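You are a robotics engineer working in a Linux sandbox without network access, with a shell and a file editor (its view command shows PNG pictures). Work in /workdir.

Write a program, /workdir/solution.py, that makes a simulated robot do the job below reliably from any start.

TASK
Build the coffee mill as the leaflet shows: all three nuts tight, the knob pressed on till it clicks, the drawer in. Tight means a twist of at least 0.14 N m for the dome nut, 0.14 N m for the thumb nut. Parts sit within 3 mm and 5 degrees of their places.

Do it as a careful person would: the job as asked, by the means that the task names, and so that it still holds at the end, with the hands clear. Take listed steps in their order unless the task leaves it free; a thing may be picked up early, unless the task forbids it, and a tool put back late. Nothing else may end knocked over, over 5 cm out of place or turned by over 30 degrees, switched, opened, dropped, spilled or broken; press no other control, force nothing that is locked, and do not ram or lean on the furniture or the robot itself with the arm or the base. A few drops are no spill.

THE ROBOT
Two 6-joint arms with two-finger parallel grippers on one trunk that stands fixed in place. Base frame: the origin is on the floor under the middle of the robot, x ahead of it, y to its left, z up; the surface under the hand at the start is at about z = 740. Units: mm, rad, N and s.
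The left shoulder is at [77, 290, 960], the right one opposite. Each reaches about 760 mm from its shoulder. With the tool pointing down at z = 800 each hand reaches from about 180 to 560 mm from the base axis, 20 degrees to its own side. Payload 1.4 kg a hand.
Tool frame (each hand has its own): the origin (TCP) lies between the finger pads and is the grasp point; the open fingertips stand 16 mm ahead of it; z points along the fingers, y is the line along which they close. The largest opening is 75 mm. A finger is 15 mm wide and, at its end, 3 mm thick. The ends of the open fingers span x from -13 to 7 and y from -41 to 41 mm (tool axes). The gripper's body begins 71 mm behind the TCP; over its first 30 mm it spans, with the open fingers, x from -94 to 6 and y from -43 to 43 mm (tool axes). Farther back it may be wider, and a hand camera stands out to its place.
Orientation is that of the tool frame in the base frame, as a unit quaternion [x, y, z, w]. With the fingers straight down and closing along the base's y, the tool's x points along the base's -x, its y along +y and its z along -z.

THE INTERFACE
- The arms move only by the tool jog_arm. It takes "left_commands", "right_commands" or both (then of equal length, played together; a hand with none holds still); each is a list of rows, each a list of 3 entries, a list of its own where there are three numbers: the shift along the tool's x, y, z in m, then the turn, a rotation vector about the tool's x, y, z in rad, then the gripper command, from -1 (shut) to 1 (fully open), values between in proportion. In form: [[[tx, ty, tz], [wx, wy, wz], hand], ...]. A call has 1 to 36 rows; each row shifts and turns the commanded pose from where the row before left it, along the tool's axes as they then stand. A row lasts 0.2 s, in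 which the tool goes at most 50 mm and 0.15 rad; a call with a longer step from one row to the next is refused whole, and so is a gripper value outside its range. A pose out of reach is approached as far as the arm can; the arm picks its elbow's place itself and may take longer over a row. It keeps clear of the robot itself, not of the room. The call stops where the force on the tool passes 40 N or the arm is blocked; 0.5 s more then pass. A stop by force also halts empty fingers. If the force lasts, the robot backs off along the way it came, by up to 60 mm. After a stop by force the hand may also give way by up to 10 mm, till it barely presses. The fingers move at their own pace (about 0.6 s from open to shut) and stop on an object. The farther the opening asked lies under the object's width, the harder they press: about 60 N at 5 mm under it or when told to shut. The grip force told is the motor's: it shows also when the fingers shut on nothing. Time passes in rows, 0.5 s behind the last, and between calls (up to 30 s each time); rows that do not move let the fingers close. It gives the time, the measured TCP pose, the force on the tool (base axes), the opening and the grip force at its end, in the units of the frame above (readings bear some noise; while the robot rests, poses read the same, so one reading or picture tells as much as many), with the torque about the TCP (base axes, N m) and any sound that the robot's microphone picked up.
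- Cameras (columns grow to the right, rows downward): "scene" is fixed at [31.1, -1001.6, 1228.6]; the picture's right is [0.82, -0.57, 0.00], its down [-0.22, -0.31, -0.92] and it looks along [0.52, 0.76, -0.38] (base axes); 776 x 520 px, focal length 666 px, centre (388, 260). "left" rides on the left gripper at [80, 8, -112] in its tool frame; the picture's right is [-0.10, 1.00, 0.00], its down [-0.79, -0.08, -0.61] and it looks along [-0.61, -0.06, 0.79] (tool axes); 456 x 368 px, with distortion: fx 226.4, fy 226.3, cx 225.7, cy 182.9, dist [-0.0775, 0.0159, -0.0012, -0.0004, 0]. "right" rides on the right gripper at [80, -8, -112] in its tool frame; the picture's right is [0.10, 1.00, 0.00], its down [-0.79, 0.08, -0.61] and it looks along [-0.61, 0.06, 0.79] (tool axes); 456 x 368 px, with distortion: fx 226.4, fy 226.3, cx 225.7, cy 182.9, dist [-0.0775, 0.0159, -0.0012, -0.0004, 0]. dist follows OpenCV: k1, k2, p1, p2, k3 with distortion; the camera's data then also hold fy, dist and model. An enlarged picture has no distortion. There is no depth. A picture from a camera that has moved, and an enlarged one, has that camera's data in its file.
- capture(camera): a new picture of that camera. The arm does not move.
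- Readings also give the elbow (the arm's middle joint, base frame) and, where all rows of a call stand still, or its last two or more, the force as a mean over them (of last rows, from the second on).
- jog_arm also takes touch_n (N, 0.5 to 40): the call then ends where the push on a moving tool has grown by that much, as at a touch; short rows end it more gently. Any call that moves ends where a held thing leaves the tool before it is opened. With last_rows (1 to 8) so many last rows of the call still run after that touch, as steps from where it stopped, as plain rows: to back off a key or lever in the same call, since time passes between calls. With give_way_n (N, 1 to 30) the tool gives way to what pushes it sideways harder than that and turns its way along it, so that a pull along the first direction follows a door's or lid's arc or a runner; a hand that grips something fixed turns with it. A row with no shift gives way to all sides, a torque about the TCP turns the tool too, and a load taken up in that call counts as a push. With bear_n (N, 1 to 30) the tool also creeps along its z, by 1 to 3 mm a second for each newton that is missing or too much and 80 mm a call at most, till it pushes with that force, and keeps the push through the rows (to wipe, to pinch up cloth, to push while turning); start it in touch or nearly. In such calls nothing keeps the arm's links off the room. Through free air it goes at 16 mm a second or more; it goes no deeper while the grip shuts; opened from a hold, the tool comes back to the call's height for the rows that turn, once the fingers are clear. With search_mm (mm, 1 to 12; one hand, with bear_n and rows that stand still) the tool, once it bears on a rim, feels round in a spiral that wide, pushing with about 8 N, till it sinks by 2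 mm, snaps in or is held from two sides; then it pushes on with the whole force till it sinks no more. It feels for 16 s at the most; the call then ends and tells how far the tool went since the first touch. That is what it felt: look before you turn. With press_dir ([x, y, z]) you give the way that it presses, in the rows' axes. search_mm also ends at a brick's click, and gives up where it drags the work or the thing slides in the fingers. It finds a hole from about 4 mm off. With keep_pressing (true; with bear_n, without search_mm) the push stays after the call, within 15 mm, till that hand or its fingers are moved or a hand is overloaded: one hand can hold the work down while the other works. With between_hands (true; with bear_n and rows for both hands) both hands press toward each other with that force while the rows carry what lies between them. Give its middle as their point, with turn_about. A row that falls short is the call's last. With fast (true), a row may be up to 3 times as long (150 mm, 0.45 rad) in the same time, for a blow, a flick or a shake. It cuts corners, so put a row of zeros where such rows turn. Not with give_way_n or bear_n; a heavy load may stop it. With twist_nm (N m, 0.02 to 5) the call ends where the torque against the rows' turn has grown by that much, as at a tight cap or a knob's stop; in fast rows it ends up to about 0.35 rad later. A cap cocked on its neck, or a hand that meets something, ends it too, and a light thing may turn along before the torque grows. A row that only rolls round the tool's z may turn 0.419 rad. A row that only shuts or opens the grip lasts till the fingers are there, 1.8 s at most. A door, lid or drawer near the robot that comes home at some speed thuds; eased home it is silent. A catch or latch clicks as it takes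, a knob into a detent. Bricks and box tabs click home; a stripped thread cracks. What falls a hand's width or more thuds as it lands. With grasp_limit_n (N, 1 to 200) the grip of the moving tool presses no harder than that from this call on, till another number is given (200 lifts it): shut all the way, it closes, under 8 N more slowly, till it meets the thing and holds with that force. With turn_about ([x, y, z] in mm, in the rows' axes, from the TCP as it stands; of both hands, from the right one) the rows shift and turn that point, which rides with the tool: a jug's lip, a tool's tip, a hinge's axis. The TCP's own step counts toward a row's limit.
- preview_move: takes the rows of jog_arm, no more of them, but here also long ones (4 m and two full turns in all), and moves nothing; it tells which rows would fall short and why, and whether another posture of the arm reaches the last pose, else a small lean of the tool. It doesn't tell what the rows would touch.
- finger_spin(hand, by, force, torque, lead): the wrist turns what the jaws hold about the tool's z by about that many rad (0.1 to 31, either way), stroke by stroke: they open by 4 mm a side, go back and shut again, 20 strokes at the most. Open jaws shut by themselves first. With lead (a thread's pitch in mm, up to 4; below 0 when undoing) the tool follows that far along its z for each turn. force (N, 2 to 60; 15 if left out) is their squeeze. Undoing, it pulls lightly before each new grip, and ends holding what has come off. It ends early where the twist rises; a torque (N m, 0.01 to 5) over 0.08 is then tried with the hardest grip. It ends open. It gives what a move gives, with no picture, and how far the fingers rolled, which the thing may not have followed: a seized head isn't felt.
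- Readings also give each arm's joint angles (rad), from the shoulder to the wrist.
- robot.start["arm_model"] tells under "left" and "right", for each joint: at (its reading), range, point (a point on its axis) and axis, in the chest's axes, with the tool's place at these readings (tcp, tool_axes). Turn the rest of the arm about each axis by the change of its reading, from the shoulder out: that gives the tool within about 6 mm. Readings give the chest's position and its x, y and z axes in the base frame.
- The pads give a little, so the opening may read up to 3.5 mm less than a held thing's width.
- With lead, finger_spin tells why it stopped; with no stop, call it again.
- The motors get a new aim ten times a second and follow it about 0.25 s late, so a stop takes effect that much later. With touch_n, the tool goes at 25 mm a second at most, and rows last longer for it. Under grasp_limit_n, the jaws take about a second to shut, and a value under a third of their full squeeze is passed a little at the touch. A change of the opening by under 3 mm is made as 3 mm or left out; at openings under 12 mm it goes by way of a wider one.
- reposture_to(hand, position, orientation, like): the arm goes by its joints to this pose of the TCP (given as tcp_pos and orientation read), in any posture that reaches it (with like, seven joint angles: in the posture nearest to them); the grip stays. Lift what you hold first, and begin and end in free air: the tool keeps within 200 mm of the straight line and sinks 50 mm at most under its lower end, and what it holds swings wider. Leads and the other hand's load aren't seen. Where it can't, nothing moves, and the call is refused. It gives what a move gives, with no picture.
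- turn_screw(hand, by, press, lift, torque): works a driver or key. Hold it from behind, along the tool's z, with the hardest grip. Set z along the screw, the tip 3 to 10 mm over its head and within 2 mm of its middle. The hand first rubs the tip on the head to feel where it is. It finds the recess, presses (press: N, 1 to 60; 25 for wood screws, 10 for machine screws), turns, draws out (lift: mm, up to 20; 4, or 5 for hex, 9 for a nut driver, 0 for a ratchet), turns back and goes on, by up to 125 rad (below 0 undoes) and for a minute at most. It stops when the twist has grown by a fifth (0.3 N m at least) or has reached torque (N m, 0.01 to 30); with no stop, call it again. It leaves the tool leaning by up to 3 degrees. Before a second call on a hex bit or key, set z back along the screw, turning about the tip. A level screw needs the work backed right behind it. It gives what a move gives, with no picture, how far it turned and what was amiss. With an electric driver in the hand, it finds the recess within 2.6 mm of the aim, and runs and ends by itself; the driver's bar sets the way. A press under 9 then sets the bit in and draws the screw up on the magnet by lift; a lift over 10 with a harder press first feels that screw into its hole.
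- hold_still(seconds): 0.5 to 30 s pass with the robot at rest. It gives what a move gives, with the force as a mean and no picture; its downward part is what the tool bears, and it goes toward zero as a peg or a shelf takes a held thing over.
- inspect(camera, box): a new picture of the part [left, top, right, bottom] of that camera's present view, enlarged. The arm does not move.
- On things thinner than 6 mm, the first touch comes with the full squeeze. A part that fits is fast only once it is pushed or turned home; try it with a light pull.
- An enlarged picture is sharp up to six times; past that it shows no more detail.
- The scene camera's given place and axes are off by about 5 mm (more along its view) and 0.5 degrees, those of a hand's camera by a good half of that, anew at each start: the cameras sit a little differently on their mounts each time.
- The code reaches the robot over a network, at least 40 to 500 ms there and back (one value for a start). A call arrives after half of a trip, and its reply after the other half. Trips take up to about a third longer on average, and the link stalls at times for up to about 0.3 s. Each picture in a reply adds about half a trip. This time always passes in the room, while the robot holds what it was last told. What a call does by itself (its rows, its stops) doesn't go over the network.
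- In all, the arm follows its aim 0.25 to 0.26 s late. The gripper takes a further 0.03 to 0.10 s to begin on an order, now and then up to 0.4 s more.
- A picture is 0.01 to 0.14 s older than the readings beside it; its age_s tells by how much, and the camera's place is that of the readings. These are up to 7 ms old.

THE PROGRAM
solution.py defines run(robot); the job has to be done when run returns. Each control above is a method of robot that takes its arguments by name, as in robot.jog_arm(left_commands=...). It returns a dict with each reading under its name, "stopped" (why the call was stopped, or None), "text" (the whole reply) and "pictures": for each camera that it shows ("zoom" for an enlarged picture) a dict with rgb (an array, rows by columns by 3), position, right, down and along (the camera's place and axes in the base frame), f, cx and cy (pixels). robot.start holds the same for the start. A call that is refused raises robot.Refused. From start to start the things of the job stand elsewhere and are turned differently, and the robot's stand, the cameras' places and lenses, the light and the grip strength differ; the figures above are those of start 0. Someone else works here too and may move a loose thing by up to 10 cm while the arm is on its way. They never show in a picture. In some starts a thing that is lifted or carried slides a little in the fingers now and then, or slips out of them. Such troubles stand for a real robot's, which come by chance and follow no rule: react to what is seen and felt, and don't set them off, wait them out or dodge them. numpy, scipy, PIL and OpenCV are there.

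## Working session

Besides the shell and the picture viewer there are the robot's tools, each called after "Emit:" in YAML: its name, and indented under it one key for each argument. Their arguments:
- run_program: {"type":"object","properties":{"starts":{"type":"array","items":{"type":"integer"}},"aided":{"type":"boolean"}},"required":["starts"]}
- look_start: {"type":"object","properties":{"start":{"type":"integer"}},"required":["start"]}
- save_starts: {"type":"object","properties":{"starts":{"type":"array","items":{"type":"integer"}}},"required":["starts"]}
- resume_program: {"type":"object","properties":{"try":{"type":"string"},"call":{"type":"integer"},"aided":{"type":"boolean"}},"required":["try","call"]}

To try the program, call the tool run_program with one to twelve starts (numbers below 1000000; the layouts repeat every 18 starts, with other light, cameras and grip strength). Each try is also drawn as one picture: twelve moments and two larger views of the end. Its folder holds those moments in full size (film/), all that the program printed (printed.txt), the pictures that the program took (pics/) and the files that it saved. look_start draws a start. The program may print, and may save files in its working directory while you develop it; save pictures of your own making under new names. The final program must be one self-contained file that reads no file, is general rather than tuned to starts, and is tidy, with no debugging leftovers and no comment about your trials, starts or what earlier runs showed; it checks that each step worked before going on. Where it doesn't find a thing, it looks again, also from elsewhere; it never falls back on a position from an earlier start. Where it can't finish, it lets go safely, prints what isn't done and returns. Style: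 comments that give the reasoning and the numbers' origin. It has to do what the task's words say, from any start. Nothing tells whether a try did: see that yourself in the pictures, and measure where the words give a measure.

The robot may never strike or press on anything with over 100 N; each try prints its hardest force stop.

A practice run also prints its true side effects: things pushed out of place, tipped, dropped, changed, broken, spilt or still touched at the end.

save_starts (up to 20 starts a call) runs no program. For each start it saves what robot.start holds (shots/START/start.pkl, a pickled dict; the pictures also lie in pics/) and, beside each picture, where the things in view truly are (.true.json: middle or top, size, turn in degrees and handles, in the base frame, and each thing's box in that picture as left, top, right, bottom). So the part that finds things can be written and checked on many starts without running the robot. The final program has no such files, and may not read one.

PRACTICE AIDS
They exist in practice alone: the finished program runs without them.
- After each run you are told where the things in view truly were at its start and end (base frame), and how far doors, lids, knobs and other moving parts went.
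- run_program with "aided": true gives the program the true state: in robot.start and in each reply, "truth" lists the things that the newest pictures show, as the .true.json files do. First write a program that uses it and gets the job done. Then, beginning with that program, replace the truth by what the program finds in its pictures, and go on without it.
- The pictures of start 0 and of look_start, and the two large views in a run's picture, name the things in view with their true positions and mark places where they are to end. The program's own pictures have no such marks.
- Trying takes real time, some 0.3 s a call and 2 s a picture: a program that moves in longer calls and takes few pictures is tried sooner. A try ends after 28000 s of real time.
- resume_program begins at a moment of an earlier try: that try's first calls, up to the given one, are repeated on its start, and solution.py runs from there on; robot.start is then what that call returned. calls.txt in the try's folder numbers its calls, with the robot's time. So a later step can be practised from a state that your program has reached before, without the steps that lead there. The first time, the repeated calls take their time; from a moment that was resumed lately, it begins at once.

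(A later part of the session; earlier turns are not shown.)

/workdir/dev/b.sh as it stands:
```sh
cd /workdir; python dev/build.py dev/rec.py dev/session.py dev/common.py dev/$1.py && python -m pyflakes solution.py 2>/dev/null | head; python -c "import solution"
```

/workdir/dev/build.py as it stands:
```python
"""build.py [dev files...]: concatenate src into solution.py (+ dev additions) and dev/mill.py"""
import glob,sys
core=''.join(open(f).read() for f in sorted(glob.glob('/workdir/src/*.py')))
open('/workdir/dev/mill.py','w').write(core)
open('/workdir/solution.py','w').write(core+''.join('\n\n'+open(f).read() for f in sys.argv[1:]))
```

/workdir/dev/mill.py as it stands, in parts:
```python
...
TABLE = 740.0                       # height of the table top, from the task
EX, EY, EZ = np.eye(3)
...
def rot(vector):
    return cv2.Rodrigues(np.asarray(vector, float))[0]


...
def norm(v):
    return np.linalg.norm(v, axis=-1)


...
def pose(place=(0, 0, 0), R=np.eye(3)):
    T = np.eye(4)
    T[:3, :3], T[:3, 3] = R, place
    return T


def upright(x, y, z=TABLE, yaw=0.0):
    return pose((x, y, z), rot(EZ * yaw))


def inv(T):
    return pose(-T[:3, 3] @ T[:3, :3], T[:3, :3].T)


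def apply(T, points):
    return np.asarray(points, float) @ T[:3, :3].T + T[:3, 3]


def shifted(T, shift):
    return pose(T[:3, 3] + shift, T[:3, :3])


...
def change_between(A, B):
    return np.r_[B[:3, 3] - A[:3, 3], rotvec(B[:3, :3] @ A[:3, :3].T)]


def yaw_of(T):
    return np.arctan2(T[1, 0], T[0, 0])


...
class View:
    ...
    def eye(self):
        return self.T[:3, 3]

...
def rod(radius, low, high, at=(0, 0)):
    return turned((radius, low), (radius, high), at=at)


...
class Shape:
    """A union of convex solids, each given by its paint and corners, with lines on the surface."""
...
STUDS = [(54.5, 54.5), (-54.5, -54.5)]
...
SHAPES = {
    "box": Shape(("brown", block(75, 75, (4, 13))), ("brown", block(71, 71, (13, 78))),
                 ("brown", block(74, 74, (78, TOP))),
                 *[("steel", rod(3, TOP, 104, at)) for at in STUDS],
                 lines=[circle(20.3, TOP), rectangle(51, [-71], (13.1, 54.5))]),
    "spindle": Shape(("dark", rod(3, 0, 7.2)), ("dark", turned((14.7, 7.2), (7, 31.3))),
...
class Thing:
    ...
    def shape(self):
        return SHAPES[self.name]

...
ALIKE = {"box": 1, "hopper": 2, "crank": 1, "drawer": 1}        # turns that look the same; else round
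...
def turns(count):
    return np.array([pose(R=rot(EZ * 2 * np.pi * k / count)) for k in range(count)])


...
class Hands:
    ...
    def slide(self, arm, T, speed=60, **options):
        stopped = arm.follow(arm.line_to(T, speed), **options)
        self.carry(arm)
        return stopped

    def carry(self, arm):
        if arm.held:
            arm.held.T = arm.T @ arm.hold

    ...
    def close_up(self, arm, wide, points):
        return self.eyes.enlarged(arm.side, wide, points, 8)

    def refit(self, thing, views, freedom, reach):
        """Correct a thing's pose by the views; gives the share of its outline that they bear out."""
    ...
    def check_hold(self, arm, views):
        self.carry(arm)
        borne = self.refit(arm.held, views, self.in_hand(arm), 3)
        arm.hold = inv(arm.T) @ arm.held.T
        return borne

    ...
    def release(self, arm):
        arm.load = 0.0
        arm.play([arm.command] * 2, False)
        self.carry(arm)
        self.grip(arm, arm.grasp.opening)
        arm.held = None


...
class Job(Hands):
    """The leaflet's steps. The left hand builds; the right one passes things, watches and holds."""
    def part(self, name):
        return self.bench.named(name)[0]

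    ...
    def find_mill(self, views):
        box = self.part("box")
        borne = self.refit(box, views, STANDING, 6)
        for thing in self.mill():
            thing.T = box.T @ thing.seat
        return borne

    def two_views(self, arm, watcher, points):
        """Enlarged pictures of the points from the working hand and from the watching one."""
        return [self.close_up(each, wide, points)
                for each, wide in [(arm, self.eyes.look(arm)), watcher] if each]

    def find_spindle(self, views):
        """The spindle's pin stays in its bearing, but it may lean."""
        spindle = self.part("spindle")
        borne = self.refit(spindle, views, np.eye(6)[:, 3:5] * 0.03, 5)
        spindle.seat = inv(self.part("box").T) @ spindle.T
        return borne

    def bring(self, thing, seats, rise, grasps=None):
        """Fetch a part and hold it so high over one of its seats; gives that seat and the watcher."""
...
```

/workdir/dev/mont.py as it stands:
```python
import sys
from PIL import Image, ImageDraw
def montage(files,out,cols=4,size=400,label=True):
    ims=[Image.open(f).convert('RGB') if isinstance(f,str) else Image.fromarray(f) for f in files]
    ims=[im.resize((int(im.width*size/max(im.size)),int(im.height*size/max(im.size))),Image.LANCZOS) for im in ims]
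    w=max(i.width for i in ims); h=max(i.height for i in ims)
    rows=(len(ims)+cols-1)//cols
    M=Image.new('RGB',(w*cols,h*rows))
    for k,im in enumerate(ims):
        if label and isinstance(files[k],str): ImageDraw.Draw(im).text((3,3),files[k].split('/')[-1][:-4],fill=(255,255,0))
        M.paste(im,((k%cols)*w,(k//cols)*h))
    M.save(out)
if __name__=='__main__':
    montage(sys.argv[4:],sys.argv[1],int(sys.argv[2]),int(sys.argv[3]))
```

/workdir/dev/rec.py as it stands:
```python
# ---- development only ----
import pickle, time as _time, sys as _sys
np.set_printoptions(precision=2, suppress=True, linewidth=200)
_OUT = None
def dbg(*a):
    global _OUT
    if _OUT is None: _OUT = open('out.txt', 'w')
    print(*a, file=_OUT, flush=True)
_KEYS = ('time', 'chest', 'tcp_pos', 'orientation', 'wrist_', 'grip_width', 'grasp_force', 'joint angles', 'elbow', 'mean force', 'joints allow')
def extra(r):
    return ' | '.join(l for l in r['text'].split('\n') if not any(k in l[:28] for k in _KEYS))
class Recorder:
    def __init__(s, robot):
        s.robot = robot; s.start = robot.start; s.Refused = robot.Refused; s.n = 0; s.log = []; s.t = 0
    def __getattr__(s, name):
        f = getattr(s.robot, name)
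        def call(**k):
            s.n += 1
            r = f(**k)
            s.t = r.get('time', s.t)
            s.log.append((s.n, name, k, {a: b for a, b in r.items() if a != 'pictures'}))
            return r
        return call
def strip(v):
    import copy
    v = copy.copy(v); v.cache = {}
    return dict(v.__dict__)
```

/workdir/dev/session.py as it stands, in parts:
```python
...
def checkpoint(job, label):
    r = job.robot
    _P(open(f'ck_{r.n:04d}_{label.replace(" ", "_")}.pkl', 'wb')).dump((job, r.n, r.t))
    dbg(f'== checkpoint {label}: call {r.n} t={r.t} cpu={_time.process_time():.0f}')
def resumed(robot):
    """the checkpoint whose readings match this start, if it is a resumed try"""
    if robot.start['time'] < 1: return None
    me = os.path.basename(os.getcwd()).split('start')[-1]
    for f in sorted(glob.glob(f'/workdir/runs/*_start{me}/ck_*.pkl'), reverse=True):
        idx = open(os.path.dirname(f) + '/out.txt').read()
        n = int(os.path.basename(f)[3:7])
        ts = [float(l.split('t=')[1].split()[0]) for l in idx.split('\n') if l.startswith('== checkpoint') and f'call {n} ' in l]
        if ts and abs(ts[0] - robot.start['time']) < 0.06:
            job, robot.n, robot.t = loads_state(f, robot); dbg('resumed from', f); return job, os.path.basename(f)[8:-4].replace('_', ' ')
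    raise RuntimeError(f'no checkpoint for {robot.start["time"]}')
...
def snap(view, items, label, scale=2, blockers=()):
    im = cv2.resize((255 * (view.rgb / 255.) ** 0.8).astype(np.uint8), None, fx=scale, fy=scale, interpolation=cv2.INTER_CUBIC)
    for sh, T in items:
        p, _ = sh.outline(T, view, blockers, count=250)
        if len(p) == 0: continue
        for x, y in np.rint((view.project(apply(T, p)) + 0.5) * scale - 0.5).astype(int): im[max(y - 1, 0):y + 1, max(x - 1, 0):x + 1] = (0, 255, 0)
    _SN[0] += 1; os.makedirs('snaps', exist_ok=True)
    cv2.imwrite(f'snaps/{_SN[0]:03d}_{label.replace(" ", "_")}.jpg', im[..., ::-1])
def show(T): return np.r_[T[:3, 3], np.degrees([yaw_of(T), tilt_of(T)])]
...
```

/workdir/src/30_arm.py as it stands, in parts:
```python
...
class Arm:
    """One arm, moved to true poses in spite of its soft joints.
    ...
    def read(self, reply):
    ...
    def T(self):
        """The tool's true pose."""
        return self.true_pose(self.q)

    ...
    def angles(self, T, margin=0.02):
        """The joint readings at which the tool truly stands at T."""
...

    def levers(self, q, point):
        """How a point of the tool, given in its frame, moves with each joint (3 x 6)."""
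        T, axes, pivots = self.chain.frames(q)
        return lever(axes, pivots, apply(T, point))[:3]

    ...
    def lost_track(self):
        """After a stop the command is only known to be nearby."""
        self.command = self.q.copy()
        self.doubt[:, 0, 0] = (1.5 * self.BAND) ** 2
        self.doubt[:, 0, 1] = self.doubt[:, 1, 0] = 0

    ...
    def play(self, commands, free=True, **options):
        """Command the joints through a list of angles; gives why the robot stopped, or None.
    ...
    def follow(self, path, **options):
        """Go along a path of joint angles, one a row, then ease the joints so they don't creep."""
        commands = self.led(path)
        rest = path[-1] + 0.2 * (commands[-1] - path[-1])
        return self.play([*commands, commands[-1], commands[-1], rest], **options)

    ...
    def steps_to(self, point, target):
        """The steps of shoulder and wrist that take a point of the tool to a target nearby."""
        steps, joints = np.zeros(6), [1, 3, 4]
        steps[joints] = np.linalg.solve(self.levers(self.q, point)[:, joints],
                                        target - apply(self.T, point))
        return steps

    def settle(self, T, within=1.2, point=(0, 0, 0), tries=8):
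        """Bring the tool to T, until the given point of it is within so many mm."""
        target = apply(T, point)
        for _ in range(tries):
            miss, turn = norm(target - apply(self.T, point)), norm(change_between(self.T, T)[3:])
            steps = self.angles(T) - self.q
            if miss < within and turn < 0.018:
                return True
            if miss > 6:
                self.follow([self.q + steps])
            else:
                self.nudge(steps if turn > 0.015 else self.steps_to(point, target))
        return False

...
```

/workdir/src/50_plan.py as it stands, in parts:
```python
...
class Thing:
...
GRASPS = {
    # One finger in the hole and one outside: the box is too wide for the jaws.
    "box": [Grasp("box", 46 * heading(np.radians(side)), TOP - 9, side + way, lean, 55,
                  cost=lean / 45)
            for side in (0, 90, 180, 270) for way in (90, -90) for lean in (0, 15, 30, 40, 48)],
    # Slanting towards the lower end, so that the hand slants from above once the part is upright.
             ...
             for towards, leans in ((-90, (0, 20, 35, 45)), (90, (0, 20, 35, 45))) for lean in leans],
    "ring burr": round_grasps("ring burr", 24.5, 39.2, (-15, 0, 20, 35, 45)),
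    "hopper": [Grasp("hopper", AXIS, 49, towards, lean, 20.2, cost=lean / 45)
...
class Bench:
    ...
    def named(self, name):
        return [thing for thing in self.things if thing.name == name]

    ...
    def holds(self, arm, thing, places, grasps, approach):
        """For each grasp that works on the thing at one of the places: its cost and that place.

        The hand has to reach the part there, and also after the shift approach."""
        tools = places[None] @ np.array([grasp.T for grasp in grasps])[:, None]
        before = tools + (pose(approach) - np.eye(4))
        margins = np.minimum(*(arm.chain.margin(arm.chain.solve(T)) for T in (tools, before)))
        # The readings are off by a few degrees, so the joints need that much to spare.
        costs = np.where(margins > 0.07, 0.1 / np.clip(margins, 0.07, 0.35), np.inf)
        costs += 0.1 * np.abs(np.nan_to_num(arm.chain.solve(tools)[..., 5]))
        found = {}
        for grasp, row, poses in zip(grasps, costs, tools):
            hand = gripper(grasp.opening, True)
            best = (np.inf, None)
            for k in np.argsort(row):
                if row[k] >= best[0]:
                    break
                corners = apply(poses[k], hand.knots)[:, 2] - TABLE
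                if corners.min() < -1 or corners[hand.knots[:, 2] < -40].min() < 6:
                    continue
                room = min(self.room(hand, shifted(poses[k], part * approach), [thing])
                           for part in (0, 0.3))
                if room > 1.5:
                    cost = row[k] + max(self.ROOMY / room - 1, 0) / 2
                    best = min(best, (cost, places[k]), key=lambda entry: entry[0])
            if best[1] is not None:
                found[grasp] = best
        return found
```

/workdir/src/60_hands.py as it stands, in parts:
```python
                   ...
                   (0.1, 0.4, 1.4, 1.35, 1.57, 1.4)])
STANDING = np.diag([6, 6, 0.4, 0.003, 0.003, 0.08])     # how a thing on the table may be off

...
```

View /workdir/v/a.png

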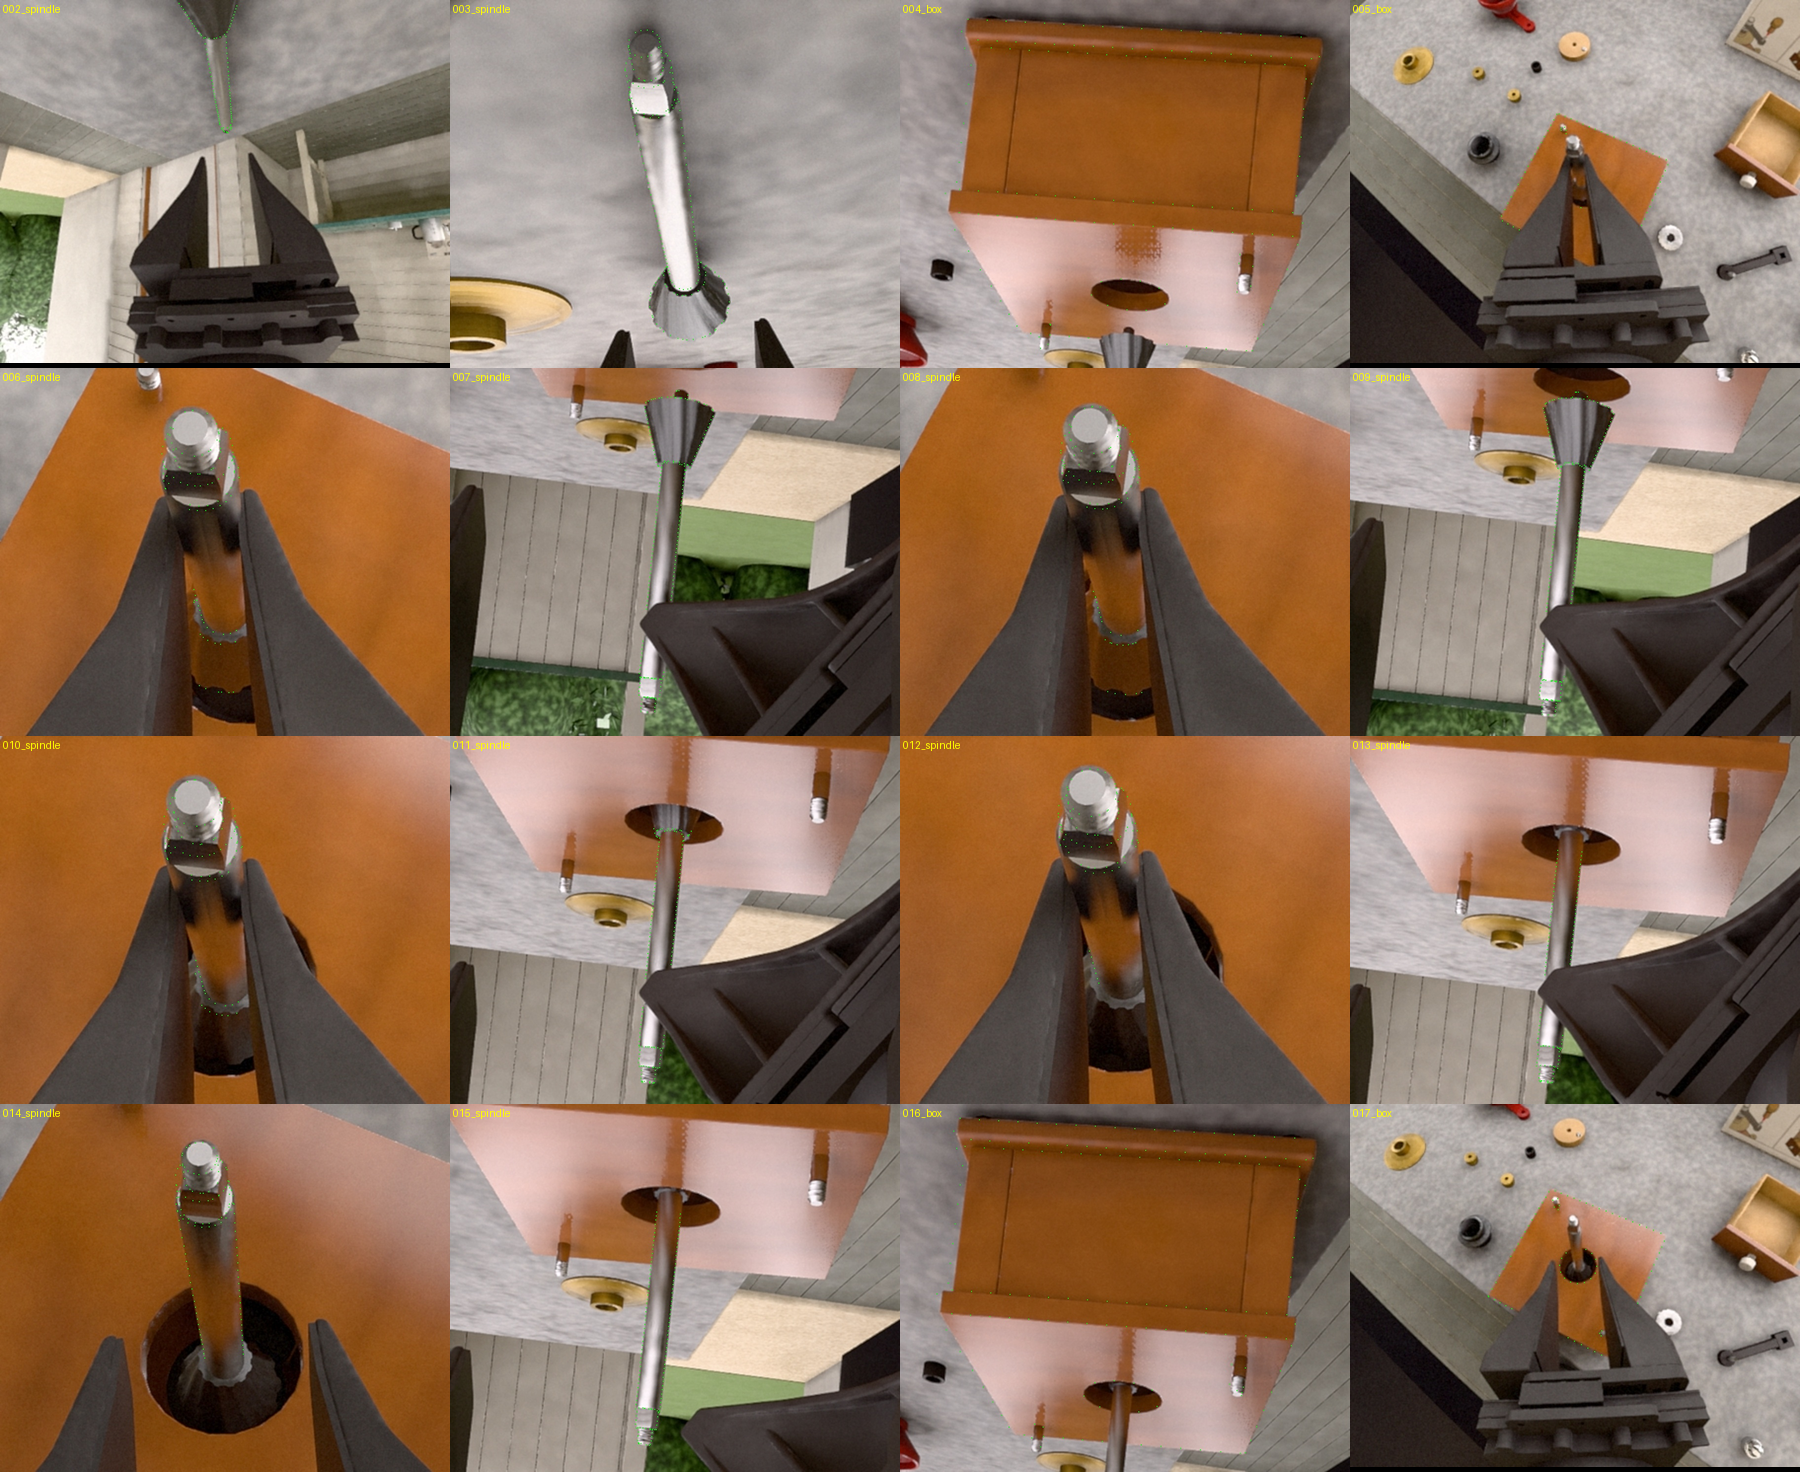

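```bash
cd /workdir && python - <<'EOF'
s=open('/workdir/src/30_arm.py').read()
i=s.index('    def settle(self')
s=s[:i]+'''    def settle(self, T, within=1.2, point=(0, 0, 0), turn=0.018, tries=8):
        """Bring the tool to T, until the given point of it is within so many mm."""
        target = apply(T, point)
        for _ in range(tries):
            miss, askew = norm(target - apply(self.T, point)), norm(change_between(self.T, T)[3:])
            steps = self.angles(T) - self.q
            if miss < within and askew < turn:
                return True
            if miss > 6:
                self.follow([self.q + steps])
            else:
                self.nudge(steps if askew > 0.85 * turn else self.steps_to(point, target))
        return False

    def creep(self, point, target):
        """Lower a point of the tool straight down to a target in small steps, keeping it in line."""
        stuck = 0
        for _ in range(25):
            miss = target - apply(self.T, point)
            if miss[2] > -0.5 or stuck == 3:
                break
            down = min(-miss[2], np.interp(norm(miss[:2]), [0.4, 1.2], [2.0, 0.7]))
            self.nudge(self.steps_to(point, target - (miss[2] + down) * EZ))
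            stuck = stuck + 1 if (target - apply(self.T, point))[2] < miss[2] + 0.15 else 0
        return stuck < 3
'''
open('/workdir/src/30_arm.py','w').write(s)
EOF
cat > dev/e7.py <<'EOF'
def status(job, arm, label):
    job.carry(arm); B = job.part('box').T
    dbg(f'[{job.robot.n} {job.robot.t:.0f}s]', label, 'held', arm.held and show(inv(B) @ arm.held.T), 'F', arm.force, 'M', np.array(arm.reply[arm.side + '_wrist_torque']), 'w', arm.width, extra(arm.reply)[:300])
_nudge = Arm.nudge
def nudge(self, steps):
    _nudge(self, steps)
    if self.held and VERB: dbg('     nudge', steps * 1000, show(inv(VERB[0]) @ self.T @ self.hold), self.force)
Arm.nudge = nudge
VERB = []
def onto_spindle(name, height, mouth=0, engage=9):
    def step(job):
        th, arm, box, sp = job.part(name), job.left, job.part('box'), job.part('spindle')
        entry = 185 - height - mouth
        seats = pose((0, 0, height), rot(EZ * np.pi / 4)) @ turns(ALIKE.get(name, 24))
        seat, watcher = job.bring(th, seats, entry + mouth)
        status(job, arm, 'hover')
        tip = lambda: apply(sp.T, (0, 0, 134.5))
        def measure():
            views = job.two_views(arm, watcher, np.vstack([apply(th.T, th.shape.knots), tip() - 25 * EZ]))
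            job.check_hold(arm, views); job.find_spindle(views); status(job, arm, 'checked'); dbg('  tip', apply(inv(box.T), tip()))
        measure()
        goal = box.T @ seat
        at = lambda rise: shifted(goal, rise * EZ + (tip() - goal[:3, 3]) * [1, 1, 0] * min(rise / entry, 1)) @ inv(arm.hold)
        point = lambda: apply(arm.hold, (0, 0, mouth))
        job.slide(arm, at(entry + 5), 30, free=False)
        arm.settle(at(entry + 4), 1.0, point()); status(job, arm, 'settled')
        measure()
        VERB[:] = [box.T]
        arm.settle(at(entry + 2), 0.8, point()); status(job, arm, 'settled')
        ok = arm.creep(point(), tip() - engage * EZ); status(job, arm, f'crept {ok}')
        VERB[:] = []
        if name == 'hopper':
            job.slide(arm, at(22), 30, free=False); status(job, arm, 'down')
            views = job.two_views(arm, watcher, apply(th.T, th.shape.knots)); job.check_hold(arm, views); job.find_mill(views); status(job, arm, 'checked')
            goal = box.T @ seat
            VERB[:] = [box.T]
            arm.settle(at(19), 1.0, arm.hold[:3, 3], 0.006); status(job, arm, 'settled')
            ok = arm.creep(arm.hold[:3, 3], goal[:3, 3] + 12 * EZ); status(job, arm, f'crept {ok}')
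            VERB[:] = []
        job.slide(arm, at(4), 30, free=False); status(job, arm, 'down')
        job.slide(arm, at(-7), 20, free=False); status(job, arm, 'pressed')
        views = job.two_views(arm, watcher, apply(th.T, th.shape.knots)); job.check_hold(arm, views); status(job, arm, 'checked')
        arm.command = arm.q.copy() if False else arm.command
        arm.play([arm.q] * 2, False); status(job, arm, 'eased')
        job.release(arm); status(job, arm, 'released')
        th.seat = inv(box.T) @ th.T
        job.slide(arm, shifted(arm.T, 25 * EZ - 25 * arm.T[:3, 2]))
        views = job.two_views(arm, watcher, apply(th.T, th.shape.knots))
        job.refit(th, views, np.diag([1, 1, 2, .02, .02, .02]), 4); th.seat = inv(box.T) @ th.T; dbg(name, show(th.seat))
    return name, step
STEPS = [('box', Job.set_box), ('spindle', None), onto_spindle('ring burr', 67.2, 10, 5), onto_spindle('hopper', 88, 40)]
EOF
sh dev/b.sh e7
```

```text
(no output)
```

Emit:
resume_program:
  try: "014_start7"
  call: 169
  aided: true

```text
start 7: the program crashed; ended at 258 s after 0 calls; force stops 0; side effects: none; picture: runs/015_start7/film.png
truly, at the start (base frame, mm): mill box middle [542.0, 114.0, 792.0], turned -156.0 degrees; burr spindle middle [321.0, 416.0, 749.0], turned 124.0 degrees; ring burr middle [317.0, 269.0, 756.0], turned 11.0 degrees; mill hopper middle [566.0, 450.0, 771.0], turned 81.0 degrees; hopper lid middle [363.0, 526.0, 748.0], turned 166.0 degrees; spacer sleeve middle [488.0, 302.0, 746.0], turned 36.0 degrees; grind setting ring middle [374.0, -39.0, 744.0], turned 65.0 degrees; mill crank middle [412.0, -155.0, 752.0], turned 141.0 degrees; grounds drawer middle [569.0, -87.0, 760.0], turned -93.0 degrees; thumb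 nut middle [382.0, 119.0, 746.0], turned 59.0 degrees; thumb nut middle [337.0, 132.0, 746.0], turned 69.0 degrees; dome nut middle [302.0, -209.0, 749.0], turned 65.0 degrees; crank knob middle [389.0, -268.0, 753.0], turned 171.0 degrees
truly, at the end (base frame, mm): mill box middle [348.0, 93.0, 792.0], turned -170.0 degrees; burr spindle middle [349.0, 92.0, 858.0], turned 119.0 degrees; ring burr middle [317.0, 269.0, 756.0], turned 11.0 degrees; mill hopper middle [566.0, 450.0, 771.0], turned 81.0 degrees; hopper lid middle [363.0, 526.0, 748.0], turned 166.0 degrees; spacer sleeve middle [488.0, 302.0, 746.0], turned 36.0 degrees; grind setting ring middle [374.0, -39.0, 744.0], turned 65.0 degrees; mill crank middle [412.0, -155.0, 752.0], turned 141.0 degrees; grounds drawer middle [569.0, -87.0, 760.0], turned -93.0 degrees; thumb nut middle [421.0, 297.0, 746.0], turned 116.0 degrees; thumb nut middle [420.0, 386.0, 746.0], turned 119.0 degrees; dome nut middle [302.0, -209.0, 749.0], turned 65.0 degrees; crank knob middle [389.0, -268.0, 753.0], turned 171.0 degrees
Traceback (most recent call last):
  File "solution.py", line 1667, in run
    robot = Recorder(robot); got = resumed(robot)
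                                   ~~~~~~~^^^^^^^
  File "solution.py", line 1615, in resumed
    raise RuntimeError(f'no checkpoint for {robot.start["time"]}')
RuntimeError: no checkpoint for 257.5
```

```bash
cd /workdir && python - <<'EOF'
s=open('/workdir/dev/session.py').read()
s=s.replace("abs(ts[0] - robot.start['time']) < 0.06","-0.06 < robot.start['time'] - ts[0] < (0.06 if '_start' in f and int(f.split('/')[-2][:3]) > 14 else 1.5)")
s=s.replace("    r = job.robot\n","    r = job.robot; r.hold_still(seconds=0.5)\n")
open('/workdir/dev/session.py','w').write(s)
EOF
sh dev/b.sh e7
```

```text
(no output)
```

Emit:
resume_program:
  try: "014_start7"
  call: 169
  aided: true

```text
start 7: the program ran to its end; ended at 319 s after 39 calls; force stops 0; side effects: none; picture: runs/016_start7/film.png
truly, at the start (base frame, mm): mill box middle [542.0, 114.0, 792.0], turned -156.0 degrees; burr spindle middle [321.0, 416.0, 749.0], turned 124.0 degrees; ring burr middle [317.0, 269.0, 756.0], turned 11.0 degrees; mill hopper middle [566.0, 450.0, 771.0], turned 81.0 degrees; hopper lid middle [363.0, 526.0, 748.0], turned 166.0 degrees; spacer sleeve middle [488.0, 302.0, 746.0], turned 36.0 degrees; grind setting ring middle [374.0, -39.0, 744.0], turned 65.0 degrees; mill crank middle [412.0, -155.0, 752.0], turned 141.0 degrees; grounds drawer middle [569.0, -87.0, 760.0], turned -93.0 degrees; thumb nut middle [382.0, 119.0, 746.0], turned 59.0 degrees; thumb nut middle [337.0, 132.0, 746.0], turned 69.0 degrees; dome nut middle [302.0, -209.0, 749.0], turned 65.0 degrees; crank knob middle [389.0, -268.0, 753.0], turned 171.0 degrees
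truly, at the end (base frame, mm): mill box middle [348.0, 93.0, 792.0], turned -170.0 degrees; burr spindle middle [349.0, 92.0, 858.0], turned 119.0 degrees; ring burr middle [316.0, 263.0, 756.0], turned 12.0 degrees; mill hopper middle [566.0, 450.0, 771.0], turned 81.0 degrees; hopper lid middle [363.0, 526.0, 748.0], turned 166.0 degrees; spacer sleeve middle [488.0, 302.0, 746.0], turned 36.0 degrees; mill crank middle [412.0, -155.0, 752.0], turned 141.0 degrees; grounds drawer middle [569.0, -87.0, 760.0], turned -93.0 degrees; thumb nut middle [421.0, 297.0, 746.0], turned 116.0 degrees; thumb nut middle [420.0, 386.0, 746.0], turned 119.0 degrees
```

```bash
cd /workdir && cat runs/016_start7/out.txt | cut -c1-230; python dev/mont.py v/a.png 3 450 $(ls runs/016_start7/snaps/*.jpg | sed -n '1,6p')
```

```text
resumed from /workdir/runs/014_start7/ck_0169_spindle.pkl
[169 257s] plan ring burr 6 2 direct (np.float64(2.14), 'left', 0, array([315.39, 273.82, 739.18,  -4.61,   0.01]), '->', array([348.34,  94.32, 806.18,  69.93,   0.47])) cpu 1
[173 271s] refit ring burr 0.77 [ 2.35 -1.45  0.44  0.04 -0.11  0.52] at [317.75 272.37 739.62  -4.09   0.13] snap 1
[175 275s] at left [-0.34 -1.13 -0.35 -0.12  0.01  0.11] F [-0.5 -0.7  0.6] w 56.7 
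[176 277s] shut left [-0.47 -0.85 -0.39 -0.03  0.08  0.07] F [-0.8  0.4  0.4] w 51.3 
[178 280s] plan ring burr 6 2 direct (np.float64(2.14), 'left', 0, array([317.75, 272.37, 739.62,  -4.09,   0.13]), '->', array([348.34,  94.32, 806.18,  69.93,   0.47])) cpu 2
[181 282s] refit ring burr 0.76 [-0.11 -0.86  0.21  0.02 -0.11 -0.86] at [317.64 271.51 739.83  -4.95   0.23] snap 2
[186 289s] at left [ 0.33 -0.18 -1.08 -0.13  0.16 -0.04] F [ 1.1  0.7 -0.3] w 57.2 
[187 291s] shut left [ 0.45 -0.25 -1.01 -0.12  0.12 -0.  ] F [ 2.   1.1 -0.2] w 51.3 
[189 294s] plan ring burr 7 2 direct (np.float64(2.14), 'left', 0, array([317.64, 271.51, 739.83,  -4.95,   0.23]), '->', array([348.34,  94.32, 806.18,  69.93,   0.47])) cpu 2
[192 296s] refit ring burr 0.79 [ 0.09  0.45  0.05  0.05 -0.03  0.66] at [317.73 271.95 739.87  -4.29   0.29] snap 3
[194 300s] at left [ 0.84 -0.24 -0.47 -0.02  0.17 -0.06] F [0.2 0.1 1.2] w 57.2 
[195 302s] shut left [ 0.94 -0.11 -0.45  0.03  0.15 -0.06] F [0.7 0.2 1.5] w 51.3 
[197 306s] plan ring burr 7 2 direct (np.float64(2.14), 'left', 0, array([317.73, 271.95, 739.87,  -4.29,   0.29]), '->', array([348.34,  94.32, 806.18,  69.93,   0.47])) cpu 3
[200 308s] refit ring burr 0.78 [ 0.   -0.21 -0.03  0.04 -0.02  1.29] at [317.73 271.75 739.85  -3.     0.32] snap 4
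[202 312s] at left [ 0.59 -0.45  0.46  0.02 -0.08  0.02] F [0.2 0.2 0.2] w 57.2 
[203 313s] shut left [ 0.34 -0.3   0.52  0.08 -0.04 -0.01] F [ 0.2 -0.8  1. ] w 44.6 
[205 316s] plan ring burr 7 2 direct (np.float64(2.15), 'left', 0, array([317.73, 271.75, 739.85,  -3.  ,   0.32]), '->', array([348.34,  94.32, 806.18,  69.93,   0.47])) cpu 3
[208 318s] refit ring burr 0.26 [-0.15 -2.16 -0.11  0.    0.01 -0.71] at [317.58 269.59 739.74  -3.71   0.31] snap 5
Traceback (most recent call last):
  File "solution.py", line 1674, in run
    f(job); checkpoint(job, n)
    ~^^^^^
  File "solution.py", line 1694, in step
    seat, watcher = job.bring(th, seats, entry + mouth)
                    ~~~~~~~~~^^^^^^^^^^^^^^^^^^^^^^^^^^
  File "solution.py", line 1543, in bring
    _, goal = self.fetch(thing, box.T @ seats, (rise + 5) * EZ, [arm], grasps)
              ~~~~~~~~~~^^^^^^^^^^^^^^^^^^^^^^^^^^^^^^^^^^^^^^^^^^^^^^^^^^^^^^
  File "solution.py", line 1403, in fetch
    if self.pick(arm, thing, grasp):
       ~~~~~~~~~^^^^^^^^^^^^^^^^^^^
  File "solution.py", line 1424, in pick
    raise Trouble(f"the {thing.name} is not where it was")
millmod.Trouble: the ring burr is not where it was
```

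View /workdir/v/a.png

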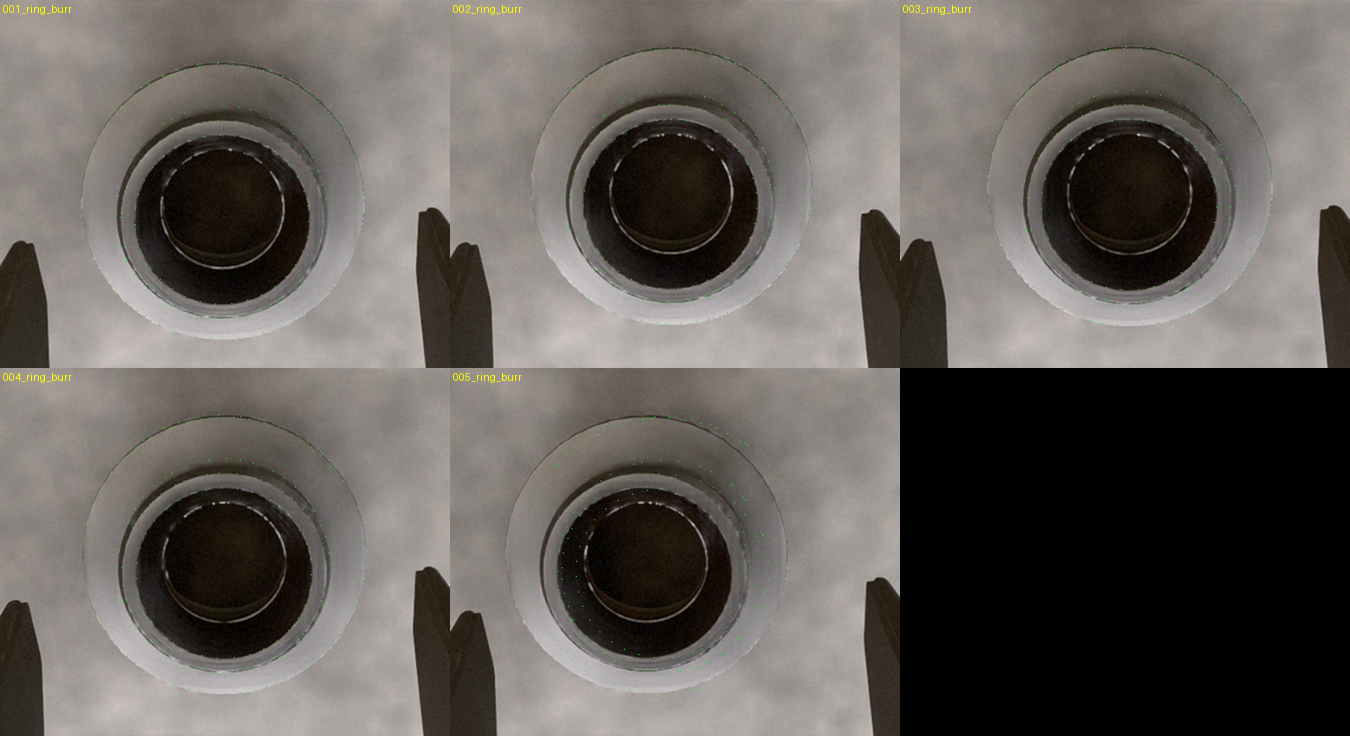

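```bash
cd /workdir && sed -i 's/round_grasps("ring burr", 24.5, 39.2/round_grasps("ring burr", 26.5, 39.2/' src/50_plan.py && python - <<'EOF'
s=open('/workdir/src/60_hands.py').read()
s=s.replace("STANDING = np.diag([6, 6, 0.4, 0.003, 0.003, 0.08])     # how a thing on the table may be off","STANDING = np.diag([6, 6, 0, 0, 0, 0.08])[:, [0, 1, 5]]     # how a thing on the table may be off")
open('/workdir/src/60_hands.py','w').write(s)
s=open('/workdir/dev/e7.py').read()
s=s.replace("        entry = 185 - height - mouth\n","        entry = 185 - height - mouth\n        box.T = upright(*box.T[:2, 3], TABLE, yaw_of(box.T)); sp.seat[2, 3] = 50.5\n        if name != 'knob': th.T = upright(*th.T[:2, 3], TABLE, yaw_of(th.T))\n")
open('/workdir/dev/e7.py','w').write(s)
EOF
sh dev/b.sh e7
```

```text
(no output)
```

Emit:
resume_program:
  try: "014_start7"
  call: 169
  aided: true

```text
start 7: the program ran to its end; ended at 323 s after 40 calls; force stops 0; side effects: none; picture: runs/017_start7/film.png
truly, at the start (base frame, mm): mill box middle [542.0, 114.0, 792.0], turned -156.0 degrees; burr spindle middle [321.0, 416.0, 749.0], turned 124.0 degrees; ring burr middle [317.0, 269.0, 756.0], turned 11.0 degrees; mill hopper middle [566.0, 450.0, 771.0], turned 81.0 degrees; hopper lid middle [363.0, 526.0, 748.0], turned 166.0 degrees; spacer sleeve middle [488.0, 302.0, 746.0], turned 36.0 degrees; grind setting ring middle [374.0, -39.0, 744.0], turned 65.0 degrees; mill crank middle [412.0, -155.0, 752.0], turned 141.0 degrees; grounds drawer middle [569.0, -87.0, 760.0], turned -93.0 degrees; thumb nut middle [382.0, 119.0, 746.0], turned 59.0 degrees; thumb nut middle [337.0, 132.0, 746.0], turned 69.0 degrees; dome nut middle [302.0,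 -209.0, 749.0], turned 65.0 degrees; crank knob middle [389.0, -268.0, 753.0], turned 171.0 degrees
truly, at the end (base frame, mm): mill box middle [348.0, 93.0, 792.0], turned -170.0 degrees; burr spindle middle [349.0, 92.0, 858.0], turned 119.0 degrees; ring burr middle [348.0, 93.0, 824.0], turned -123.0 degrees; mill hopper middle [566.0, 450.0, 771.0], turned 81.0 degrees; hopper lid middle [363.0, 526.0, 748.0], turned 166.0 degrees; spacer sleeve middle [488.0, 302.0, 746.0], turned 36.0 degrees; grind setting ring middle [374.0, -39.0, 744.0], turned 65.0 degrees; mill crank middle [412.0, -155.0, 752.0], turned 141.0 degrees; grounds drawer middle [569.0, -87.0, 760.0], turned -93.0 degrees; thumb nut middle [421.0, 297.0, 746.0], turned 116.0 degrees; thumb nut middle [420.0, 386.0, 746.0], turned 119.0 degrees; crank knob middle [389.0, -268.0, 753.0], turned 171.0 degrees
```

```bash
cd /workdir && cat runs/017_start7/out.txt | cut -c1-200
```

```text
resumed from /workdir/runs/014_start7/ck_0169_spindle.pkl
[169 257s] plan ring burr 6 3 direct (np.float64(1.69), 'left', 0, array([315.39, 273.82, 740.  ,  -4.61,   0.  ]), '->', array([ 347.92,   93.96,  807.2 , -140.07,    0.  ])) cpu 1
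[173 271s] refit ring burr 0.79 [ 2.32 -1.37  0.    0.    0.   -0.94] at [317.72 272.45 740.    -5.54   0.  ] snap 1
[175 275s] at left [-0.74 -0.52 -0.3  -0.02 -0.04  0.26] F [-0.9  0.3  0.9] w 56.7 
[176 277s] shut left [-0.6  -0.4  -0.28  0.02 -0.06  0.26] F [-1.3  0.4  0.1] w 37.3 
[177 279s] lifted left [ 1.02 -0.47 -2.98 -0.09 -0.29  0.33] F [-0.9  0.5 -1.8] w 37.3 
[182 292s] refit box 0.42 [-0.28 -0.28  0.    0.    0.   -0.17] at [ 347.64   93.68  740.   -170.24    0.  ] snap 2
[182 292s] hover held [  3.02  -0.42 194.96  30.77   0.54] F [-0.7  0.  -2.2] M [-0.05  0.02  0.02] w 37.3 
[185 292s] refit ring burr 0.71 [-0.45 -0.41 -0.94 -0.19  0.49 -0.08] at [ 344.31   93.1   934.16 -139.58    1.  ] snap 4
[185 292s] refit spindle 0.71 [ 0.    0.    0.    0.03  0.26 -0.  ] at [347.92  93.65 790.5  129.82   0.47] snap 6
[185 292s] checked held [  3.38   0.   194.16  30.67   1.  ] F [-0.7  0.  -2.2] M [-0.05  0.02  0.02] w 37.3 
  tip [ -1.36  -0.15 185.  ]
[188 297s] settled held [ -1.36  -0.14 179.61  29.51   0.35] F [ 0.5 -0.3 -1.8] M [ 0.    0.   -0.03] w 37.3 
[191 297s] refit ring burr 0.73 [ 0.    0.05  0.07  0.03  0.24 -0.04] at [ 348.83   94.78  919.34 -140.8     0.49] snap 8
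[191 297s] refit spindle 0.82 [ 0.    0.    0.    0.11  0.06 -0.  ] at [347.92  93.65 790.5  129.82   0.5 ] snap 10
[191 297s] checked held [ -1.36  -0.89 179.34  29.44   0.49] F [ 0.5 -0.3 -1.8] M [ 0.    0.   -0.03] w 37.3 
  tip [ -1.45   0.12 184.99]
     nudge [ 0.    6.58  0.   -4.13 -2.49  0.  ] [ -1.62   0.99 176.58  29.41   0.5 ] [ 0.3  0.2 -0.6]
     nudge [ 0.   -0.73  0.    3.59  1.67  0.  ] [ -1.5    0.48 176.55  29.42   0.6 ] [ 0.4  0.1 -1.3]
[193 300s] settled held [ -1.5    0.48 176.55  29.42   0.6 ] F [ 0.4  0.1 -1.3] M [ 0.   -0.01  0.02] w 37.3 
     nudge [0.   6.25 0.   0.64 0.73 0.  ] [ -1.15   0.11 173.37  29.45   1.12] [ 0.1  0.  -1.9]
     nudge [ 0.    6.53  0.   -1.04  1.17  0.  ] [ -1.    -0.19 170.31  29.44   1.58] [-0.3 -1.  -1.3]
[195 302s] crept True held [ -1.    -0.19 170.31  29.44   1.58] F [-0.3 -1.  -1.3] M [0.   0.   0.04] w 37.3 
[196 306s] down held [-0.05 -1.   69.58 30.07  0.26] F [ 0.1 -0.5 -1.1] M [-0.05  0.03 -0.04] w 37.3 
[197 308s] pressed held [-1.03 -0.98 67.23 30.15  0.39] F [-1.1  0.3  3.3] M [0.   0.17 0.02] w 37.3 
[200 308s] refit ring burr 0.71 [-0.15  0.04 -0.5   0.06  0.04  0.03] at [ 348.24   95.75  806.77 -140.1     0.37] snap 12
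[200 308s] checked held [-0.94 -1.94 66.77 30.14  0.37] F [-1.1  0.3  3.3] M [0.   0.17 0.02] w 37.3 
[201 310s] eased held [-1.07 -2.14 66.97 30.15  0.38] F [-0.7 -0.3  0.7] M [-0.06  0.05  0.02] w 37.3 
[203 312s] released held None F [ 0.8 -0.4  0.3] M [0.   0.03 0.03] w 57.2 
[207 315s] refit ring burr 0.67 [-0.38 -0.54 -0.55 -0.29  0.46 -0.11] at [ 348.02   95.4   806.43 -140.21    0.18] snap 14
ring burr [-0.67 -1.64 66.43 30.03  0.18]
== checkpoint ring burr: call 208 t=316.3 cpu=4
[208 316s] plan hopper 15 19 direct (np.float64(0.95), 'left', 13, array([567.53, 453.44, 740.  , -98.87,   0.  ]), '->', array([ 347.64,   93.68,  828.  , -125.24,    0.  ])) cpu 4
Traceback (most recent call last):
  File "solution.py", line 1674, in run
    f(job); checkpoint(job, n)
    ~^^^^^
  File "solution.py", line 1696, in step
    seat, watcher = job.bring(th, seats, entry + mouth)
                    ~~~~~~~~~^^^^^^^^^^^^^^^^^^^^^^^^^^
  File "solution.py", line 1543, in bring
    _, goal = self.fetch(thing, box.T @ seats, (rise + 5) * EZ, [arm], grasps)
              ~~~~~~~~~~^^^^^^^^^^^^^^^^^^^^^^^^^^^^^^^^^^^^^^^^^^^^^^^^^^^^^^
  File "solution.py", line 1403, in fetch
    if self.pick(arm, thing, grasp):
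       ~~~~~~~~~^^^^^^^^^^^^^^^^^^^
  File "solution.py", line 1421, in pick
    self.go(arm, shifted(thing.T @ grasp.T, self.HOVER))
    ~~~~~~~^^^^^^^^^^^^^^^^^^^^^^^^^^^^^^^^^^^^^^^^^^^^^
  File "solution.py", line 1266, in go
    self.travel(arm, arm.angles(T))
                     ~~~~~~~~~~^^^
  File "solution.py", line 768, in angles
    raise Trouble(f"a pose is out of the {self.side} arm's reach")
millmod.Trouble: a pose is out of the left arm's reach
```

```bash
cd /workdir && python - <<'EOF'
s=open('/workdir/src/30_arm.py').read()
s=s.replace('''    def levers(self, q, point):''','''    def reaches(self, T):
        """Whether the tool truly gets to T, with something to spare for a correction."""
        try:
            self.angles(T, 0.06)
        except Trouble:
            return False
        return True

    def levers(self, q, point):''')
i=s.index('    def settle(self')
s=s[:i]+'''    def inch(self, T, point, turn):
        """One nudge towards T: with all joints if the tool is askew by about turn, else with three."""
        askew = norm(change_between(self.T, T)[3:]) > 0.85 * turn
        self.nudge(self.angles(T) - self.q if askew else self.steps_to(point, apply(T, point)))

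    def settle(self, T, within=1.2, point=(0, 0, 0), turn=0.018, tries=8):
        """Bring the tool to T, until the given point of it is within so many mm."""
        for _ in range(tries):
            miss = norm(apply(T, point) - apply(self.T, point))
            if miss < within and norm(change_between(self.T, T)[3:]) < turn:
                return True
            if miss > 6:
                self.follow([self.angles(T)])
            else:
                self.inch(T, point, turn)
        return False

    def creep(self, T, point, turn=0.025):
        """Lower the tool to T in small steps that keep the given point of it in line."""
        stuck = 0
        for _ in range(25):
            miss = apply(self.T, point) - apply(T, point)
            if miss[2] < 0.5 or stuck == 3:
                break
            down = np.interp(norm(miss[:2]), [0.4, 1.2], [2.0, 0.7])
            self.inch(shifted(T, max(miss[2] - down, 0) * EZ), point, turn)
            stuck = stuck + 1 if (apply(self.T, point) - apply(T, point))[2] > miss[2] - 0.15 else 0
        return stuck < 3
'''
open('/workdir/src/30_arm.py','w').write(s)
s=open('/workdir/src/50_plan.py').read()
s=s.replace("                if room > 1.5:\n","                if room > 1.5 and arm.reaches(poses[k]) and arm.reaches(shifted(poses[k], approach)):\n")
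open('/workdir/src/50_plan.py','w').write(s)
s=open('/workdir/dev/e7.py').read()
s=s.replace("arm.creep(point(), tip() - engage * EZ)","arm.creep(at(entry - engage), point())").replace("arm.creep(arm.hold[:3, 3], goal[:3, 3] + 12 * EZ)","arm.creep(at(12), arm.hold[:3, 3], 0.012)")
s=s.replace("STEPS = [","""def thumb_nut(k):
    def step(job):
        th, arm, box = [t for t in job.bench.named('thumb nut') if t.seat is None][0], job.left, job.part('box')
        seats = pose((*STUDS[k], 104)) @ turns(24)
        seat, watcher = job.bring(th, seats, 15, GRASPS['thumb nut'][:1])
        status(job, arm, 'hover'); dbg('q', arm.q)
        goal = box.T @ seat
        at = lambda rise: shifted(goal, rise * EZ) @ inv(arm.hold)
        job.slide(arm, at(8), 30, free=False); arm.settle(at(7), 1.0, arm.hold[:3, 3])
        SHAPES['stud'] = Shape(('steel', rod(3, 95.5, 104)), lines=[])
        stud = Thing('stud', box.T @ pose((*STUDS[k], 0)))
        views = job.two_views(arm, watcher, np.vstack([apply(th.T, th.shape.knots), apply(stud.T, stud.shape.knots)]))
        job.check_hold(arm, views); status(job, arm, 'checked')
        job.bench.things.remove(box); job.refit(stud, views, np.eye(6)[:, :3] * [1.5, 1.5, 0.5], 3); job.bench.things.append(box)
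        dbg('stud', show(inv(box.T) @ stud.T))
        goal = shifted(goal, (stud.T - goal)[:3, 3] * [1, 1, 0])
        VERB[:] = [box.T]
        arm.settle(at(2), 0.6, arm.hold[:3, 3]); status(job, arm, 'settled')
        ok = arm.creep(at(-5), arm.hold[:3, 3]); status(job, arm, f'crept {ok}')
        VERB[:] = []
        job.slide(arm, shifted(arm.T, -6 * EZ), 20, free=False); status(job, arm, 'pressed')
        views = job.two_views(arm, watcher, apply(th.T, th.shape.knots)); job.check_hold(arm, views); status(job, arm, 'checked')
        job.watcher = watcher; job.k = k
    return 'offer nut %d' % k, step
def spin(job):
    arm, watcher = job.left, job.watcher; th = arm.held
    for k in range(5):
        arm.read(job.robot.finger_spin(hand='left', by=12, force=15, torque=0.25, lead=1.0)); arm.lost_track()
        status(job, arm, 'spun'); dbg(extra(arm.reply)); dbg('q', arm.q, show(arm.T))
        v = job.close_up(*watcher, apply(th.T, th.shape.knots)); snap(v, [], 'spun')
        if 'twist' in extra(arm.reply): break
    arm.held = None; arm.opening = 40
    job.slide(arm, shifted(arm.T, 40 * EZ))
STEPS = [""").replace("onto_spindle('hopper', 88, 40)]","onto_spindle('hopper', 88, 40), thumb_nut(0), ('spin', spin)]")
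open('/workdir/dev/e7.py','w').write(s)
EOF
sh dev/b.sh e7
```

```text
(no output)
```

Emit:
resume_program:
  try: "017_start7"
  call: 208
  aided: true

```text
start 7: the program ran to its end; ended at 323 s after 1 calls; force stops 0; side effects: none; picture: runs/018_start7/film.png
truly, at the start (base frame, mm): mill box middle [542.0, 114.0, 792.0], turned -156.0 degrees; burr spindle middle [321.0, 416.0, 749.0], turned 124.0 degrees; ring burr middle [317.0, 269.0, 756.0], turned 11.0 degrees; mill hopper middle [566.0, 450.0, 771.0], turned 81.0 degrees; hopper lid middle [363.0, 526.0, 748.0], turned 166.0 degrees; spacer sleeve middle [488.0, 302.0, 746.0], turned 36.0 degrees; grind setting ring middle [374.0, -39.0, 744.0], turned 65.0 degrees; mill crank middle [412.0, -155.0, 752.0], turned 141.0 degrees; grounds drawer middle [569.0, -87.0, 760.0], turned -93.0 degrees; thumb nut middle [382.0, 119.0, 746.0], turned 59.0 degrees; thumb nut middle [337.0, 132.0, 746.0], turned 69.0 degrees; dome nut middle [302.0, -209.0, 749.0], turned 65.0 degrees; crank knob middle [389.0, -268.0, 753.0], turned 171.0 degrees
truly, at the end (base frame, mm): mill box middle [348.0, 93.0, 792.0], turned -170.0 degrees; burr spindle middle [349.0, 92.0, 858.0], turned 119.0 degrees; ring burr middle [348.0, 93.0, 824.0], turned -123.0 degrees; mill hopper middle [566.0, 450.0, 771.0], turned 81.0 degrees; hopper lid middle [363.0, 526.0, 748.0], turned 166.0 degrees; spacer sleeve middle [488.0, 302.0, 746.0], turned 36.0 degrees; grind setting ring middle [374.0, -39.0, 744.0], turned 65.0 degrees; mill crank middle [412.0, -155.0, 752.0], turned 141.0 degrees; grounds drawer middle [569.0, -87.0, 760.0], turned -93.0 degrees; thumb nut middle [421.0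, 297.0, 746.0], turned 116.0 degrees; thumb nut middle [420.0, 386.0, 746.0], turned 119.0 degrees; dome nut middle [302.0, -209.0, 749.0], turned 65.0 degrees
```

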